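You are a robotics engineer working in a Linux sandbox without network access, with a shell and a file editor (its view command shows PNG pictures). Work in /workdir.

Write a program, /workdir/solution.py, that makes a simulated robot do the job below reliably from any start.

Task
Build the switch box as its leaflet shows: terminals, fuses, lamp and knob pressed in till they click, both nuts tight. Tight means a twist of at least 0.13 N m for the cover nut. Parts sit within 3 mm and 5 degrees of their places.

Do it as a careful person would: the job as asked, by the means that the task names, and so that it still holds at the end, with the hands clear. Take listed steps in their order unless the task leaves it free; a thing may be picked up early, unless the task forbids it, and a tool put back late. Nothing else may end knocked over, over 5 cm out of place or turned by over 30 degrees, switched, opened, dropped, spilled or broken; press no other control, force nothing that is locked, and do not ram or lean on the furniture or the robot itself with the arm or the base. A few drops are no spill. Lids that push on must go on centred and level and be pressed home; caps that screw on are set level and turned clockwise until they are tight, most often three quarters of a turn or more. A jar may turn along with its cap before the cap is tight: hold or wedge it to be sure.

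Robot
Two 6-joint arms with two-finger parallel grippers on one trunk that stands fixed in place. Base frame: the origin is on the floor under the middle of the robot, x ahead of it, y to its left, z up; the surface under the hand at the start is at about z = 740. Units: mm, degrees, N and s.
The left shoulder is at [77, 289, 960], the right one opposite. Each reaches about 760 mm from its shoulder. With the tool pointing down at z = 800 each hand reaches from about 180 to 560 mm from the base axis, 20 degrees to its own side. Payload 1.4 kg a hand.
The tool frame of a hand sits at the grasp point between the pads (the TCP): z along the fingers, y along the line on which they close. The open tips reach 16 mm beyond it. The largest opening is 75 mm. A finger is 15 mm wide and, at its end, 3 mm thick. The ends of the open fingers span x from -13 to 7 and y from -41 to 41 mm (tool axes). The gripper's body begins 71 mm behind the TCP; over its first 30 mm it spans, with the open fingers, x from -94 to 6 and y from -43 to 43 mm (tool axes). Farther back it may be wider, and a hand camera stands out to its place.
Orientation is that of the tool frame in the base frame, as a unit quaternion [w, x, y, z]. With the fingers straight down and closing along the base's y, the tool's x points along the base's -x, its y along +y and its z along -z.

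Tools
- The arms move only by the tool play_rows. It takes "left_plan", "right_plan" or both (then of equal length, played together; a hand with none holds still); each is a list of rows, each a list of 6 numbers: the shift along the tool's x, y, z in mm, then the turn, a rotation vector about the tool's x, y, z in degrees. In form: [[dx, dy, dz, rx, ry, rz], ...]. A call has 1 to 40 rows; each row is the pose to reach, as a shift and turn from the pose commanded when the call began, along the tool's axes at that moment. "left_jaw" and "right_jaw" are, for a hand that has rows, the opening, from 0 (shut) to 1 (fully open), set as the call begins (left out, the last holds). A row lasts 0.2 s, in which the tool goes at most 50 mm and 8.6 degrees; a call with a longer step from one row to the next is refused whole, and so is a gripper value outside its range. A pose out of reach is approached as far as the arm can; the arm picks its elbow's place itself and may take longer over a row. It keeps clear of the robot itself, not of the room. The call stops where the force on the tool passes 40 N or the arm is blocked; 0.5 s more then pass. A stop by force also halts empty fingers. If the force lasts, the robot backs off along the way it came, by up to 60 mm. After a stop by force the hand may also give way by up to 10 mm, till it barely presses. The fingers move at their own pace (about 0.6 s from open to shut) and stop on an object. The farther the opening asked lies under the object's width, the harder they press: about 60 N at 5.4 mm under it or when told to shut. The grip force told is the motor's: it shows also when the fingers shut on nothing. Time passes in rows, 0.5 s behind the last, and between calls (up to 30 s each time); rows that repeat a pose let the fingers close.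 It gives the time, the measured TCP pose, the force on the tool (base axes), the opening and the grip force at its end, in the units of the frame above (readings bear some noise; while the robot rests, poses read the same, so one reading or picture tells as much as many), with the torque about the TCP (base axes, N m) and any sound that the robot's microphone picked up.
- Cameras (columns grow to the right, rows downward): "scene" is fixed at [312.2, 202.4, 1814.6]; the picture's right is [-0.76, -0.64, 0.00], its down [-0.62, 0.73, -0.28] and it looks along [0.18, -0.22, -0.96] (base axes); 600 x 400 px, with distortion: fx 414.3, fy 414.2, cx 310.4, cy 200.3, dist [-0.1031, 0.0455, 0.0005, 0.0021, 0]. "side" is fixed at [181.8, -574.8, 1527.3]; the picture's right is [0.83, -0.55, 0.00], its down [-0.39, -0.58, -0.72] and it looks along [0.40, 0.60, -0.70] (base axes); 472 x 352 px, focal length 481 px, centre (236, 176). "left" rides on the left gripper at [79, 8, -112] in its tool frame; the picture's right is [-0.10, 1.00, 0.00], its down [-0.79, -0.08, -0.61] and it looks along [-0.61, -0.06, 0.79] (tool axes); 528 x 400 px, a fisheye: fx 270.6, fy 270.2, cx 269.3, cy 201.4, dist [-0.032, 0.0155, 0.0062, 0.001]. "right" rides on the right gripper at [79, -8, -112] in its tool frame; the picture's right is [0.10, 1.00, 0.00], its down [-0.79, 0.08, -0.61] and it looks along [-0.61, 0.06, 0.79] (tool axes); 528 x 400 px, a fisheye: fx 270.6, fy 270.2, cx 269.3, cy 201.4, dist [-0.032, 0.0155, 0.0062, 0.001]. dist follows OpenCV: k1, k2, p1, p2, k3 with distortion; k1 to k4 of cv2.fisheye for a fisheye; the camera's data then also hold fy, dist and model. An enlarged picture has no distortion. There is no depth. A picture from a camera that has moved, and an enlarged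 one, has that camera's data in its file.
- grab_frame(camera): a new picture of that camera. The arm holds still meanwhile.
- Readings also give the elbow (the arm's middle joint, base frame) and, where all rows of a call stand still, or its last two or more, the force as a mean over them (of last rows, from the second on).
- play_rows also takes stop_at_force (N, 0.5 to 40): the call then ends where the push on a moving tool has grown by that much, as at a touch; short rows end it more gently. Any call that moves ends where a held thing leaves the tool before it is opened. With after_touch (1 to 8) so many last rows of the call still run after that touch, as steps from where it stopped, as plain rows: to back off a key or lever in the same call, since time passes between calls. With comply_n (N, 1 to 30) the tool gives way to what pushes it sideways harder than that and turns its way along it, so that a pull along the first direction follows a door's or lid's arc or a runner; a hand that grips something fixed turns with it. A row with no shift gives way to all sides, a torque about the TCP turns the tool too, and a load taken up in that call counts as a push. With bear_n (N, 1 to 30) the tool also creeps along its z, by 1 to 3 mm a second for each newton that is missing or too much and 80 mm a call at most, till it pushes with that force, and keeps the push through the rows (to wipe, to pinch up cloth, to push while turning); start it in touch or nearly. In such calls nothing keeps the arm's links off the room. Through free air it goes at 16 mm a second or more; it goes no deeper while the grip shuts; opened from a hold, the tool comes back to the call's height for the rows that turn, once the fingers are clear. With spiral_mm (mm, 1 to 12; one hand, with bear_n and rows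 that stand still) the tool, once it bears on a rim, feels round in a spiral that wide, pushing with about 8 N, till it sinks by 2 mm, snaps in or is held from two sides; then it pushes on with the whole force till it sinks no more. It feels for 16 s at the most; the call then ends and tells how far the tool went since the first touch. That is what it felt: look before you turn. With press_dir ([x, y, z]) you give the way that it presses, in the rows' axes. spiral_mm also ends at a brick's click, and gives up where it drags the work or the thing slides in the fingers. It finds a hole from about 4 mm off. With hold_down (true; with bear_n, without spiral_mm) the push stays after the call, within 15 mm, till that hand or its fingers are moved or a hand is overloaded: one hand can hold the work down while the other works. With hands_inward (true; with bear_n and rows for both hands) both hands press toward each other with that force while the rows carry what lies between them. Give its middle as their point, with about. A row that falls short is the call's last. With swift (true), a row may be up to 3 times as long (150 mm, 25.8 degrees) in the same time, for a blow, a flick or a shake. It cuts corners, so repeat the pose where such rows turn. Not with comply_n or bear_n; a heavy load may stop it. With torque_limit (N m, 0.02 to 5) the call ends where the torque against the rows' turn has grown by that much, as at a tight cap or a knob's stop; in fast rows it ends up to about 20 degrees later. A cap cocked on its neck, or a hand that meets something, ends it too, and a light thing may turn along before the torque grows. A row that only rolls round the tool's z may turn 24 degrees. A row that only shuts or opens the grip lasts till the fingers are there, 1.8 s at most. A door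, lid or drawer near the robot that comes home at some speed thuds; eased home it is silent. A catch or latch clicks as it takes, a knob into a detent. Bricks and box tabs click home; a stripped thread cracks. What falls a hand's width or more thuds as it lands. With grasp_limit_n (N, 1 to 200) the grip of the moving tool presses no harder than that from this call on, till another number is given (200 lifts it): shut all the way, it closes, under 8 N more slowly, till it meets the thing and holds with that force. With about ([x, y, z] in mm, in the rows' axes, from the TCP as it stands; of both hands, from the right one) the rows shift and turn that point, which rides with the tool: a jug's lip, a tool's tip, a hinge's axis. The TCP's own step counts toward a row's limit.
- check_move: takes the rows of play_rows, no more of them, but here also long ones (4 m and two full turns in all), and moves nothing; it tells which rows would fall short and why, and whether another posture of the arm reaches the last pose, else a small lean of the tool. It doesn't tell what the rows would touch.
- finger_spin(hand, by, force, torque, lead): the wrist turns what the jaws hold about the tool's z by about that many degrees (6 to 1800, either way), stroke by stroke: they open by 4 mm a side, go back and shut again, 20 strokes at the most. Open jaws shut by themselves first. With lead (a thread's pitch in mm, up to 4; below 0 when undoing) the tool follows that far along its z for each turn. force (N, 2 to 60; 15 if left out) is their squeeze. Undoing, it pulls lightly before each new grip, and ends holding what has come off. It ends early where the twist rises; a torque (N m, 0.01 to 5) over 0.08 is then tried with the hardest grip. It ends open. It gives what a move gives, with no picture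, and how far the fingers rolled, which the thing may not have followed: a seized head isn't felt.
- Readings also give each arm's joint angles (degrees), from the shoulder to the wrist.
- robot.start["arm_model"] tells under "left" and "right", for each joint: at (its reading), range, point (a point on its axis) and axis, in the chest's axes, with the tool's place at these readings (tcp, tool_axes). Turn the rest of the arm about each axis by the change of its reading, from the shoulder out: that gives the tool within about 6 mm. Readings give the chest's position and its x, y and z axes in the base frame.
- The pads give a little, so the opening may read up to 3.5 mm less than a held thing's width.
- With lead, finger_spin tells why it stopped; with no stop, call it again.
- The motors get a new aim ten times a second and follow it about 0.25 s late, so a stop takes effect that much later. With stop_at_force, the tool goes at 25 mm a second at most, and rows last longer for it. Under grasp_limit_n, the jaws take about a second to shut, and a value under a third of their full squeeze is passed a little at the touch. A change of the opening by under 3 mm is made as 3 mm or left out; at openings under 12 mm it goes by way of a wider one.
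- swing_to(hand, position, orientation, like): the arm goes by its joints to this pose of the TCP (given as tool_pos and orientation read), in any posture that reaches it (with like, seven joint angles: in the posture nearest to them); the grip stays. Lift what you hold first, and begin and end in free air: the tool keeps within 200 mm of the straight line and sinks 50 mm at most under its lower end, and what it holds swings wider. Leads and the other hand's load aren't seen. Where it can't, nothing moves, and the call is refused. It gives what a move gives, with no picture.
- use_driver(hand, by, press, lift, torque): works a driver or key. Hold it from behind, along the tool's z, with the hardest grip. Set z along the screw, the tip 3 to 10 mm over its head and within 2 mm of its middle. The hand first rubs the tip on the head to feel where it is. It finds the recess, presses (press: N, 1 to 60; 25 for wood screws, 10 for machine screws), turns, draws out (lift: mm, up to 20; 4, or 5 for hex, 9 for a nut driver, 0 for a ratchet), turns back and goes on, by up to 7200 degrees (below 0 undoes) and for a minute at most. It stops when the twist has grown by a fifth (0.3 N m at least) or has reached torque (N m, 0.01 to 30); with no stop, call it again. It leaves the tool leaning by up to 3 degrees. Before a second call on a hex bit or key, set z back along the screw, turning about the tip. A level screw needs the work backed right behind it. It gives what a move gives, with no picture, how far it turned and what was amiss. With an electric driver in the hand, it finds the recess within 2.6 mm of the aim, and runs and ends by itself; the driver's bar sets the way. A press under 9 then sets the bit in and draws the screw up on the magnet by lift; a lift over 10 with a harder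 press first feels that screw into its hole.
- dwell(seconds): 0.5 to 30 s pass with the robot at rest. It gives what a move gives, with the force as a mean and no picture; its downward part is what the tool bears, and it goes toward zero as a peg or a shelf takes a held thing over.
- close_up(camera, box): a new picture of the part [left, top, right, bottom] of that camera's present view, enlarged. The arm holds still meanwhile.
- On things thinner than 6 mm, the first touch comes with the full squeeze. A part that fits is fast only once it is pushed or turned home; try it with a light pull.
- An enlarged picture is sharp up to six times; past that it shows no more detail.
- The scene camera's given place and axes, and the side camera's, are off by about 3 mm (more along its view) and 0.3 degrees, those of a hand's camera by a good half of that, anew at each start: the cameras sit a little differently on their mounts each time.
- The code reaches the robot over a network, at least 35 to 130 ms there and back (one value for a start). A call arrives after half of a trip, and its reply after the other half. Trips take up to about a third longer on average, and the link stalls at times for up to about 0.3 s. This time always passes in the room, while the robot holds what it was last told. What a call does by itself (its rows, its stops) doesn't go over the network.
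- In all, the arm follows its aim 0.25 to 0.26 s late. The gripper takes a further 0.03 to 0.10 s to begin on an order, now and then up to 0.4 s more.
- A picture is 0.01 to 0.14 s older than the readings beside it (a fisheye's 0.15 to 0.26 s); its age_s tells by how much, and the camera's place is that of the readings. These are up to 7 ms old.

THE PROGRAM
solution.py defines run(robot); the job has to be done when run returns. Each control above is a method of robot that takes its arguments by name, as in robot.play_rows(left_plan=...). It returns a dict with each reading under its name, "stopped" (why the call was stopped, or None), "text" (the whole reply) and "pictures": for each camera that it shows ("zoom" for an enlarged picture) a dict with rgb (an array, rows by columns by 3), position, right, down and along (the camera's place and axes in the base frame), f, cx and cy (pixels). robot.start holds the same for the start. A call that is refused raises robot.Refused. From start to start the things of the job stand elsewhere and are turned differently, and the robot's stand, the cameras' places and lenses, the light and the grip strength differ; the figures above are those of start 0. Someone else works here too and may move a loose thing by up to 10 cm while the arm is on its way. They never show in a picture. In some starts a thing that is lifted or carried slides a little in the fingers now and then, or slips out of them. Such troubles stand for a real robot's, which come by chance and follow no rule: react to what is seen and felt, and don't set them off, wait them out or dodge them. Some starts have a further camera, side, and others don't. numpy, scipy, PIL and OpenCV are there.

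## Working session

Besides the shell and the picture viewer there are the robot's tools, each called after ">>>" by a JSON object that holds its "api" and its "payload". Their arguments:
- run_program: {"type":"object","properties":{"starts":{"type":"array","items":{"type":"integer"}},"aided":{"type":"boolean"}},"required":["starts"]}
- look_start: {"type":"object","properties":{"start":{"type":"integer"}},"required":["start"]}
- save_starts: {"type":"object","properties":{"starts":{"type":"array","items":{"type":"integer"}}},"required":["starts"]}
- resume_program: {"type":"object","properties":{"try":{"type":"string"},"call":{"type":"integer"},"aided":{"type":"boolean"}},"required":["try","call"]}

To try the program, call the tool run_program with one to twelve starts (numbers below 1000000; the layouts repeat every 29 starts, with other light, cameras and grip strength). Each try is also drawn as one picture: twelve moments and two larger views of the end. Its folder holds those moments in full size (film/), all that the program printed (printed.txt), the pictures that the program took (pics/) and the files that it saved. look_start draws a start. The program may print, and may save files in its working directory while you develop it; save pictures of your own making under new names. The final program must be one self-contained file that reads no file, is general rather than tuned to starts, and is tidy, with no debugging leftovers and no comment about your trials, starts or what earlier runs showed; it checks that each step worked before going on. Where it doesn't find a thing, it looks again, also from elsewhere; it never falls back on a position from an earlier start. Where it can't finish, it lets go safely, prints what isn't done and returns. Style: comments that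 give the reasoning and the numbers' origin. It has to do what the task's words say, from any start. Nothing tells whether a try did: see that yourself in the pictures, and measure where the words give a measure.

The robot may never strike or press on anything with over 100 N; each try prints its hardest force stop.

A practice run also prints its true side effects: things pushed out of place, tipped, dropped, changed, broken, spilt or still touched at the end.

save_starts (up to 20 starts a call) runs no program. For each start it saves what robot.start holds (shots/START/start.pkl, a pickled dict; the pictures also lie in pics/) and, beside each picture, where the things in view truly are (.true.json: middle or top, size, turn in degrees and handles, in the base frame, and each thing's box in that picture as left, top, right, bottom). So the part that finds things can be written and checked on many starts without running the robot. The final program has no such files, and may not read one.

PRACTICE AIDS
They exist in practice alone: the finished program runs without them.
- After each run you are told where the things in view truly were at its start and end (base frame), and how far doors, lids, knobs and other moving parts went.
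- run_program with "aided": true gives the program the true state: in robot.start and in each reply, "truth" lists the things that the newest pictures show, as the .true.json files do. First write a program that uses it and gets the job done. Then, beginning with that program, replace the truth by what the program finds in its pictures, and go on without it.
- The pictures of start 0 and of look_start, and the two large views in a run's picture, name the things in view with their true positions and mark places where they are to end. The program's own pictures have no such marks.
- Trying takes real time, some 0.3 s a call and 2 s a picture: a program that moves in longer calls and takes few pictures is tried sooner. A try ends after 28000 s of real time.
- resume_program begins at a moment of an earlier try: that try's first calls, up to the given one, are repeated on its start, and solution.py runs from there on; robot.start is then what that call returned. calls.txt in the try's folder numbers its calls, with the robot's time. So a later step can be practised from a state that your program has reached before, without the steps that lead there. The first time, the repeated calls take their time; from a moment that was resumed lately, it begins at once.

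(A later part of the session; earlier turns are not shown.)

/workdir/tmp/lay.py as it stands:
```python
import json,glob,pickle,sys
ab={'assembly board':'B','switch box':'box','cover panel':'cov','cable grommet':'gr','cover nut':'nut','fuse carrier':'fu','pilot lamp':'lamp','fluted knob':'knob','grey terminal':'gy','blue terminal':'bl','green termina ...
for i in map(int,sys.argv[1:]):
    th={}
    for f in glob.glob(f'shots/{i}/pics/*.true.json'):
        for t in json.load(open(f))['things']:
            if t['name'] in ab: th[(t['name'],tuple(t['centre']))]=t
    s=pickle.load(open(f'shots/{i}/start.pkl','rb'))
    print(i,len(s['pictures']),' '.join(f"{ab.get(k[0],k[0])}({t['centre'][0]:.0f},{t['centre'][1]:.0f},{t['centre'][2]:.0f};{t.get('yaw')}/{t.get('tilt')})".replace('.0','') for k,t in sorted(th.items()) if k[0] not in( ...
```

View /workdir/tmp/m.png

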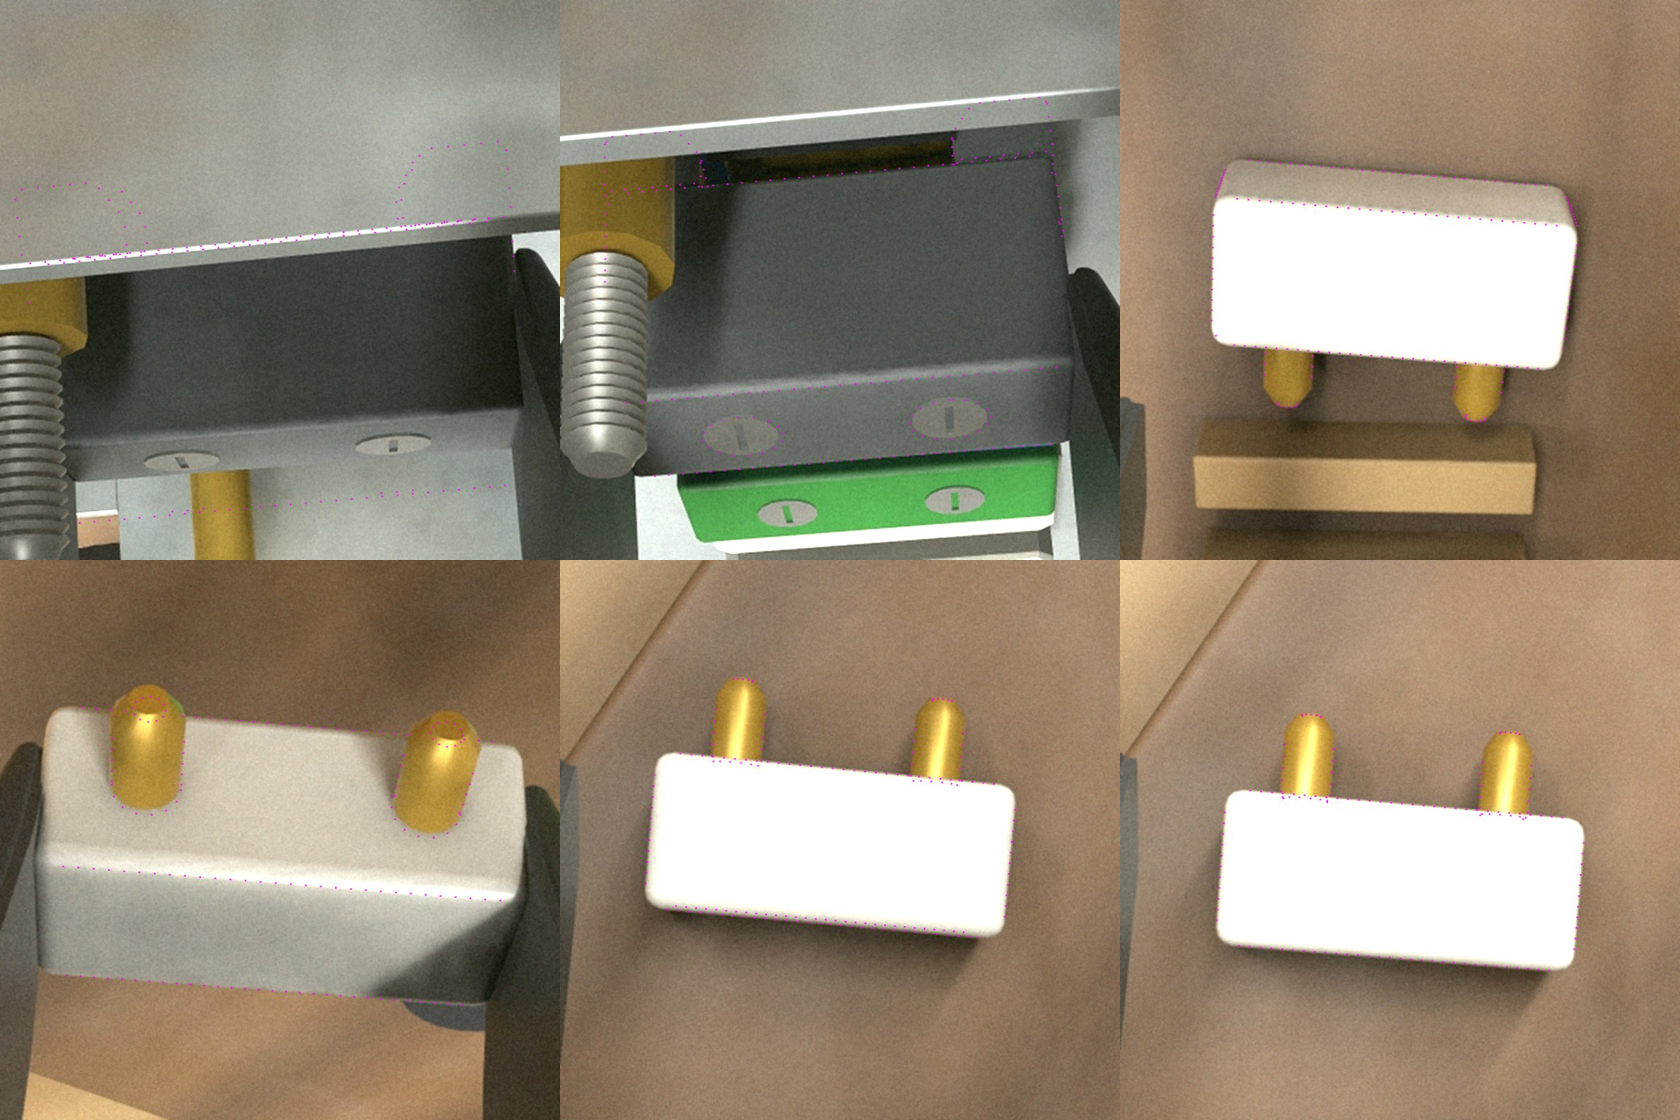

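```bash
cd /workdir; grep -v -e lead runs/026_start5/trace.txt | awk '/CKPT 514/,/CKPT 740/' | grep -e stroke -e back -e tighten -e landed -e slid -e press -e 'box \[' -e INSP | cut -c1-150 | sed -e 's/  */ /g' | head -130; python3 tmp/lay.py 7 9 13 16 27 | tr ' ' '\n' | grep -e '^[0-9]*$' -e gy -e gr -e box | tr '\n' ' '
```

```text
[524 1225s] box [-3.44 -0.3 0. -0. 0. -0.65] 
[526 1229s] box [-3.38 -0.13 0. -0. 0. -0.62] 
[529 1238s] landed [0. 0. 0.] [ -1.36 0.54 -14.37 0.66 0.13 -0.18] [-3.8 3.3 3.8] [-29.19 50.71 65.02 41.31 -0.6 2.9 ] 
[530 1243s] press 2 [ -1.19 0.19 -13.75 0.55 0.09 -0.21] [-3.2 1.1 3.9] [] 
[533 1251s] box [-3.05 0.03 0. -0. 0. -0.68] 
[536 1259s] landed [-0.6 -0. -0. ] [ 0.87 -0.16 -8.4 0.45 -0.64 -0.11] [-3.2 0.7 1.7] [-29.22 51.34 65.08 41.31 -0.71 2.7 ] 
[537 1264s] press 5 [ 0.52 -1.11 -5.14 0.29 -0.61 -0.18] [ 3. -1.7 11.9] [] 
[541 1273s] box [-3.08 0.08 0. -0. 0. -0.5 ] 
[542 1274s] INSPECT cover nut [ 0.14 0.71 7.04 0.34 -0.12 0. ] 0.56 
[544 1278s] box [-2.66 0.02 0. -0. 0. -0.55] 
[550 1298s] stroke 1 7.34 [ 0.29 -0.72 2.77 -0.7 0.01 0.27] [ 0.03 -0.03 0.01] [-6.8 2.6 3.4] 20.90 12.30 
[551 1305s] back [-1.84 -1.95 -3.84 0.18 0.19 -0.53] [-1.11 -1.17 -2.3 ] 
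[553 1318s] stroke 2 6.94 [ 0.66 -1.96 5.94 -1.05 -0.24 0.03] [-0.01 -0.11 0.07] [-5. 3.9 2.7] 21.30 12.10 
[554 1325s] back [ 0.85 -3.16 2.28 -0.2 -0.25 -0.56] [-0.6 -3.07 -0.93] 
[557 1339s] stroke 3 6.54 [ 0.2 -2.07 4.41 -0.64 -0.31 -0.03] [-0.02 -0.06 0.06] [-7.4 2.8 4.1] 21.30 13.50 
[558 1343s] back [-1.67 -0.28 -0.56 0.08 0.18 -0.53] [-1.6 -3.24 -1.27] 
[559 1352s] stroke 4 6.14 [ 0.26 -0.63 4.61 -0.83 0.17 0.14] [ 0.03 -0.09 0.04] [-6.7 3.6 3.4] 21.30 13.40 
[560 1357s] back [ 0.66 -1.18 -1.25 -0.12 -0.11 -0.37] [-1.2 -3.95 -2.02] 
[561 1369s] stroke 5 5.74 [ 0.04 -1.53 2.9 -0.96 -0.07 0.03] [ 0.09 -0.07 0.06] [-7.4 2.9 4.2] 20.90 13.50 
[562 1373s] back [ 0.66 0.32 -0.53 0.03 -0.06 -0.36] [-0.81 -3.75 -2.34] 
[563 1374s] box [-2.67 0.51 0. -0. 0. -0.72] 
[564 1386s] stroke 6 5.34 [ 0.05 -2.07 5.79 -0.91 -0.13 -0.09] [ 0.01 -0.01 0.04] [-1.5 0.7 4.2] 20.90 12.70 
[565 1393s] back [ 0.36 -0.93 -0.62 -0.17 -0.16 -0.33] [-0.59 -4.31 -2.72] 
[566 1404s] stroke 7 4.94 [ 0.52 -0.91 4.01 -0.83 0.03 0.05] [0.04 0.03 0.06] [-5.2 1.5 4.1] 21.30 13.20 
[567 1408s] back [-2.67 1.53 0.66 0.18 0.35 -0.46] [-2.19 -3.39 -2.32] 
[569 1419s] stroke 8 4.54 [ 0.26 -1.28 3.96 -0.76 -0.07 -0.03] [-0.01 -0.02 0.05] [-7. 3. 3.9] 21.30 14.30 
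[570 1424s] back [-2.42 1.56 -1.68 0.29 0.58 -0.44] [-3.64 -2.45 -3.33] 
[573 1438s] stroke 9 4.14 [-0.29 -1.42 6.14 -0.77 0.05 0.43] [ 0.12 -0.02 0.03] [0.9 0. 5. ] 20.90 14.20 
[574 1445s] back [ 1.08 -0.21 0.73 0.17 0.18 -0.43] [-3. -2.58 -2.89] 
[575 1456s] stroke 10 3.74 [ 0.4 -1.21 2.52 -0.75 0.2 0.02] [ 0.03 -0.01 0.02] [-3.7 0.8 4.5] 20.90 14.50 
[576 1462s] back [ 3.47 -1.37 1.86 -0.01 -0.11 -0.31] [-0.92 -3.4 -1.78] 
[577 1463s] box [-2.78 0.69 0. -0. 0. -0.8 ] 
[579 1476s] stroke 11 3.34 [-0.05 -1.38 4.34 -0.82 0.1 0.06] [ 0.04 -0.03 0.06] [-7. 3. 4.1] 21.30 13.90 
[580 1482s] back [-1.22 1.34 0.2 0.1 -0.11 -0.28] [-1.65 -2.6 -1.66] 
[581 1494s] stroke 12 2.94 [ 0.21 -0.99 3.44 -0.68 0.19 0.18] [ 0.06 -0.03 0.04] [-3.4 2.8 3.1] 21.30 13.30 
[582 1500s] back [-2.22 0.47 -1.72 0.13 0.37 -0.35] [-2.98 -2.32 -2.69] 
[583 1512s] stroke 13 2.54 [-0.06 0.66 3.12 -0.62 0.3 0.15] [0.07 0.07 0.03] [-2.6 1.3 4.1] 20.90 12.70 
[584 1519s] back [ 2.55 -1.34 2.23 0.05 -0.18 -0.31] [-1.45 -3.12 -1.35] 
[586 1533s] stroke 14 2.14 [-0.19 -0.37 1.7 -0.52 0.25 0.01] [0.01 0. 0.05] [-6. 2.4 4.8] 20.90 10.90 
[587 1540s] back [-2.29 0.01 -0.33 0.16 0.22 -0.33] [-2.83 -3.11 -1.55] 
[588 1552s] stroke 15 1.74 [-0.03 0.37 2.93 -0.78 0.02 0.21] [ 0.06 -0.01 0.06] [-5.3 1.8 4.4] 21.30 13.50 
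[589 1558s] back [ 0.42 0.54 0.62 0.12 0.11 -0.41] [-2.57 -2.79 -1.18] 
[590 1559s] box [-2.57 0.44 0. -0. 0. -0.89] 
[591 1570s] stroke 16 1.34 [-0.26 -3.09 6.61 -1.17 0.02 -0.41] [ 0.01 -0.02 0.12] [-7.2 3.7 2.7] 21.30 15.50 
[592 1577s] back [ 1.73 -1.11 2.27 -0.02 -0.09 -0.3 ] [-1.54 -3.45 0.18] 
[594 1589s] stroke 17 0.94 [-0.5 -9.33 6.49 -2.16 -0.02 -0.15] [ 0.03 -0.02 0.02] [-5.6 3.9 4.4] 20.10 16.20 
[595 1595s] back [-0.87 1.99 0.27 0.09 0.06 -0.26] [-2.06 -2.26 0.35] 
[596 1606s] stroke 18 0.54 [ 0.37 -0.37 7.69 -0.62 -0.26 -0.56] [-0.02 -0.03 0.16] [-4.6 2.6 3.4] 21.30 13.60 
[597 1613s] back [-0.82 -1.24 -0.46 0.11 -0.03 -0.2 ] [-2.55 -3.01 0.07] 
[598 1624s] stroke 19 0.14 [ 0.76 -3.64 7.24 -1.2 -0.25 -0.63] [ 0. -0.12 0.18] [-7.4 2.3 2.5] 21.30 15.00 
[599 1629s] back [ 3. -1.62 -0.23 -0.18 -0.33 -0.37] [-0.75 -3.98 -0.07] 
[602 1635s] tighten 6.00 [0.24 0.17 0.18] [ 3.7 -3.1 10.7] 60.00 [ 1.11 0. 2.65 -0.03 0.09 5.07] [] 
[603 1638s] tighten 12.00 [ 0.13 -0.02 0.19] [ 1.4 -2.2 10. ] 60.20 [ 1.82 0.4 3.13 0.01 -0.22 11.25] [] 
[604 1641s] tighten 18.00 [0.22 0. 0.05] [ 3.3 -3.2 10. ] 59.80 [ 1.6 -0.1 3.45 -0.35 -0.2 18.02] [] 
[605 1644s] tighten 24.00 [0.23 0.07 0.18] [ 4.1 -3.6 10.6] 60.00 [ 1.37 -0.05 3.83 0.09 -0.11 23.53] [] 
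[606 1648s] tighten 30.00 [ 0.12 -0.04 0.31] [ 2. -2.5 9.7] 59.90 [ 1.65 -0.3 4.2 0.38 -0.1 28.74] [] 
[611 1658s] box [-1.97 0.7 0. -0. 0. -0.93] 
[612 1659s] INSPECT cover nut [ 0.13 1.11 1.77 0.62 -0.03 0.01] 0.57 
[624 1688s] box [-1.78 0.6 0. -0. 0. -0.88] 
[626 1692s] box [-1.73 0.6 0. -0. 0. -0.82] 
[631 1703s] landed [0. 0. 0.] [ 1.14 0.43 -9.3 0.51 -0.14 -0.7 ] [-4.3 -2.4 -0.4] [23.98 49.59 67.9 45. -0.81 1.5 ] 
[632 1708s] slid [ 0.95 -0.63 -7.48 0.11 -0.13 -0.46] [1. 0.5 4.2] 
[633 1712s] press 5 [ 1.57 -0.34 -5.79 0.18 -0.31 -0.45] [0.7 0.5 8.9] [] 
[637 1720s] box [-2.05 1.14 0. -0. 0. -0.97] 
[638 1721s] INSPECT cover nut [-0.22 0.29 7.5 0.72 0.18 0. ] 0.58 
[640 1725s] box [-1.9 1.06 0. -0. 0. -0.98] 
[646 1744s] stroke 1 7.80 [ 0.46 0.07 2.18 -0.21 -0.27 0.39] [0.1 0.01 0. ] [-3.7 -2.7 4.9] 21.30 13.30 
[648 1752s] back [ 1.26 -0.3 -1.74 0. -0.18 -0.51] [ 0.76 -0.18 -1.05] 
[650 1765s] stroke 2 7.36 [-0.02 1.5 0.18 -0.33 -0.24 0.51] [ 0.04 -0.01 0.07] [-4.8 -2.5 4.9] 20.90 13.50 
[652 1772s] back [ 1.09 -2.22 0.74 0.08 -0.08 -0.47] [ 1.41 -1.51 -0.6 ] 
[655 1785s] stroke 3 6.91 [ 0.41 1.08 2.44 -0.22 -0.23 0.5 ] [ 0.05 -0.02 0.03] [-4.4 -1.8 4.4] 20.90 12.40 
[657 1790s] back [ 1.14 -0.71 -1.1 -0.01 -0.18 -0.46] [ 2.1 -1.93 -1.26] 
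[659 1803s] stroke 4 6.47 [ 0.56 1.27 3.13 -0.24 -0.65 0.29] [ 0.1 -0.1 0.01] [-6.2 -3.4 3. ] 20.50 15.90 
[661 1808s] back [-0.64 0.13 0.15 -0.04 -0.06 -0.4 ] [ 1.71 -1.86 -1.17] 
[663 1821s] stroke 5 6.02 [ 0.9 0.26 2.02 -0.44 -0.51 0.31] [ 0.07 -0.02 0.02] [-3.3 -1.4 4.4] 21.30 13.70 
[665 1826s] back [ 0.23 1.33 0.27 0.19 -0.07 -0.37] [ 1.85 -1.06 -1.01] 
[666 1827s] box [-2.22 0.67 0. -0. 0. -1.39] 
[668 1839s] stroke 6 5.58 [ 0.51 -0.28 1.87 -0.64 -0.58 0.32] [ 0.07 -0.02 -0.01] [-6.5 -2.6 5.5] 21.30 14.50 
[670 1846s] back [ 0.12 0.36 -0.09 0.2 -0.15 -0.4 ] [ 1.92 -0.84 -1.06] 
[672 1860s] stroke 7 5.14 [ 0.39 0.26 1.95 -0.52 -0.85 0.38] [ 0.03 -0.08 0.02] [-5.4 -4. 3.1] 20.50 15.10 
[674 1867s] back [-0.99 -2.12 -1.96 -0.05 -0.09 -0.45] [ 1.33 -2.11 -2.24] 
[677 1880s] stroke 8 4.69 [ 0.29 0.36 1.95 -0.44 -0.3 0.49] [ 0.04 -0.02 0.01] [-6.1 -3.3 3.2] 20.90 12.70 
[679 1888s] back [ 2.57 0.25 2.15 0.21 -0.18 -0.43] [ 2.87 -1.96 -0.95] 
[684 1903s] stroke 9 4.25 [-0.27 0.74 0.59 -0.34 -0.26 0.42] [0.09 0. 0. ] [-5.6 -2.9 3.6] 21.30 14.10 
[686 1909s] back [-0.39 0.64 0.04 0.19 -0.16 -0.35] [ 2.63 -1.57 -0.92] 
[688 1924s] stroke 10 3.80 [ 0.79 -0.07 2.71 -0.46 -0.73 0.29] [0.07 0.05 0.03] [-4.6 -2.3 3.8] 20.90 13.70 
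[690 1929s] back [-2.9 -2.13 0.7 -0.02 0.11 -0.41] [ 0.89 -2.85 -0.5 ] 
[691 1930s] box [-2.63 0.53 0. -0. 0. -1.44] 
[695 1947s] stroke 11 3.36 [-0.32 0.25 2.86 -0.52 -0.4 0.09] [0.07 0.04 0.01] [-3.1 -1.9 4.1] 20.90 11.50 
[697 1954s] back [ 1.05 1.12 -0.6 0.19 -0.1 -0.33] [ 1.53 -2.18 -0.86] 
[699 1970s] stroke 12 2.91 [ 0.87 -0.33 3.46 -0.58 -0.72 0.13] [ 0.09 -0.11 0.01] [-4.1 -1.7 5. ] 20.90 15.90 
[701 1977s] back [ 0.07 -0. 0.06 0.11 -0.19 -0.36] [ 1.57 -2.18 -0.83] 
[703 1991s] stroke 13 2.47 [ 0.68 0.14 3.07 -0.46 -0.53 0.32] [ 0.03 -0.02 -0.03] [-5.4 -2.6 3.7] 20.90 11.90 
[705 1998s] back [-0.55 0.4 0.33 0.05 -0.09 -0.19] [ 1.24 -1.94 -0.63] 
[707 2011s] stroke 14 2.02 [ 0.37 0.85 4.34 -0.36 -0.55 0.29] [0.05 0.07 0.01] [-2.9 -1.1 4.2] 20.90 12.90 
[709 2018s] back [ 1.17 0.66 0.6 0.16 -0.07 -0.28] [ 1.94 -1.55 -0.27] 
[711 2033s] stroke 15 1.58 [ 3.09 -1.1 7.94 -0.42 -1.04 -0.15] [ 0.12 -0.1 0.05] [-7.3 -3.7 2. ] 21.30 14.80 
[713 2041s] back [-0.82 0.25 -1.13 0.16 -0.06 -0.05] [ 1.44 -1.4 -0.95] 
[714 2042s] box [-2.87 0.32 0. -0. 0. -1.86] 
[716 2055s] stroke 16 1.14 [ 4.43 -4.4 7.47 -1.06 -1.44 -0.16] [ 0.12 -0.1 0.09] [-7.5 -2.7 2.7] 21.30 14.60 
[718 2064s] back [ 1.9 0.44 -0.53 0.32 -0.25 -0.33] [ 2.59 -1.14 -1.27] 
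[720 2080s] stroke 17 0.69 [ 2.17 -0.28 6.64 -0.62 -0.68 -0.07] [0.08 0.02 0.01] [-4.2 -1.3 2.6] 21.30 15.20 
[722 2089s] back [-0.18 0.45 -0.85 0.19 -0.17 -0.21] [ 2.48 -0.87 -1.78] 
[724 2104s] stroke 18 0.25 [ 2.97 -1.93 6.55 -0.84 -0.97 -0.08] [ 0.08 -0.02 0.11] [-5.3 -2.7 2.3] 21.30 16.30 
[726 2113s] back [ 0.48 -0.67 0.61 0.19 -0.22 -0.25] [ 2.76 -1.27 -1.41] 
[728 2119s] tighten 6.00 [-0.05 0.17 0.18] [5.2 2.4 9.3] 60.30 [ 1.13 0.07 2.42 -0.07 -0.15 4.8 ] [] 
[729 2122s] tighten 12.00 [-0.04 -0.02 0.18] [3.2 0.9 8.9] 60.20 [ 1.14 0.45 2.55 0.09 -0.28 10.84] [] 
[730 2128s] tighten 18.00 [-0.05 0.08 0.27] [4.6 1.9 9.5] 60.20 [ 1.15 0.44 2.7 -0.01 -0.11 16.59] [] 
[731 2131s] tighten 24.00 [-0.02 0.31 0.16] [ 5.5 2.1 10.4] 60.00 [ 1.23 0.62 2.99 0.05 -0.19 23.36] [] 
[732 2135s] tighten 30.00 [-0.06 0.09 0.18] [5.3 3.3 8.8] 60.00 [ 1.06 0.2 3.26 -0.1 -0.21 29.37] [] 
[733 2140s] tighten 36.00 [-0.06 0.06 0.23] [3.2 2.3 8.2] 60.00 [ 0.9 -0.37 3.56 -0.41 -0.19 34.61] [] 
[734 2144s] tighten 42.00 [0.18 0.1 0.4 ] [4.5 0.7 7. ] 60.30 [-0.25 1.29 3.13 0.02 -0.12 40.07] [] 
[739 2154s] box [-2.91 -0.48 0. -0. 0. -2.28] 
[740 2155s] INSPECT cover nut [-0.32 0.74 2.27 0.82 0.11 0. ] 0.58 
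7 4 gr(420,-89,765;88/0) gr(610,-25,765;-106/0) gy(632,-354,759;170/90) box(521,-30,781;-90/0) 9 4 gr(406,-5,765;-62/0) gr(415,149,765;-90/0) gy(615,-375,747;91/90) box(521,-30,781;-90/0) 13 4 gr(393,314,765;-81/0) gr(512,200,765;-105/0) gy(626,-273,754;-92/93) box(521,70,781;-90/0) 16 4 gr(346,182,758;82/31) gr(390,130,765;-11/0) gy(648,-219,756;-90/103) box(521,120,781;-90/0) 27 4 gr(335,53,746;47/90) gr(517,290,765;-14/0) gy(645,-81,759;138/90) box(521,70,781;-90/0) 
```

```bash
cd /workdir; wc -l lib/*.py; ls; ls runs | tail -5
```

```text
   251 lib/arm.py
    46 lib/devtools.py
   199 lib/finding.py
   165 lib/geometry.py
   453 lib/hands.py
   167 lib/job.py
   216 lib/models.py
   135 lib/shapes.py
   324 lib/things.py
    55 lib/tracing.py
   202 lib/vision.py
  2213 total
exp
lib
lib_ctx4
pics
runs
shots
solution.py
src
start0
tmp
022_start5
023_start5
024_start5
025_start5
026_start5
```

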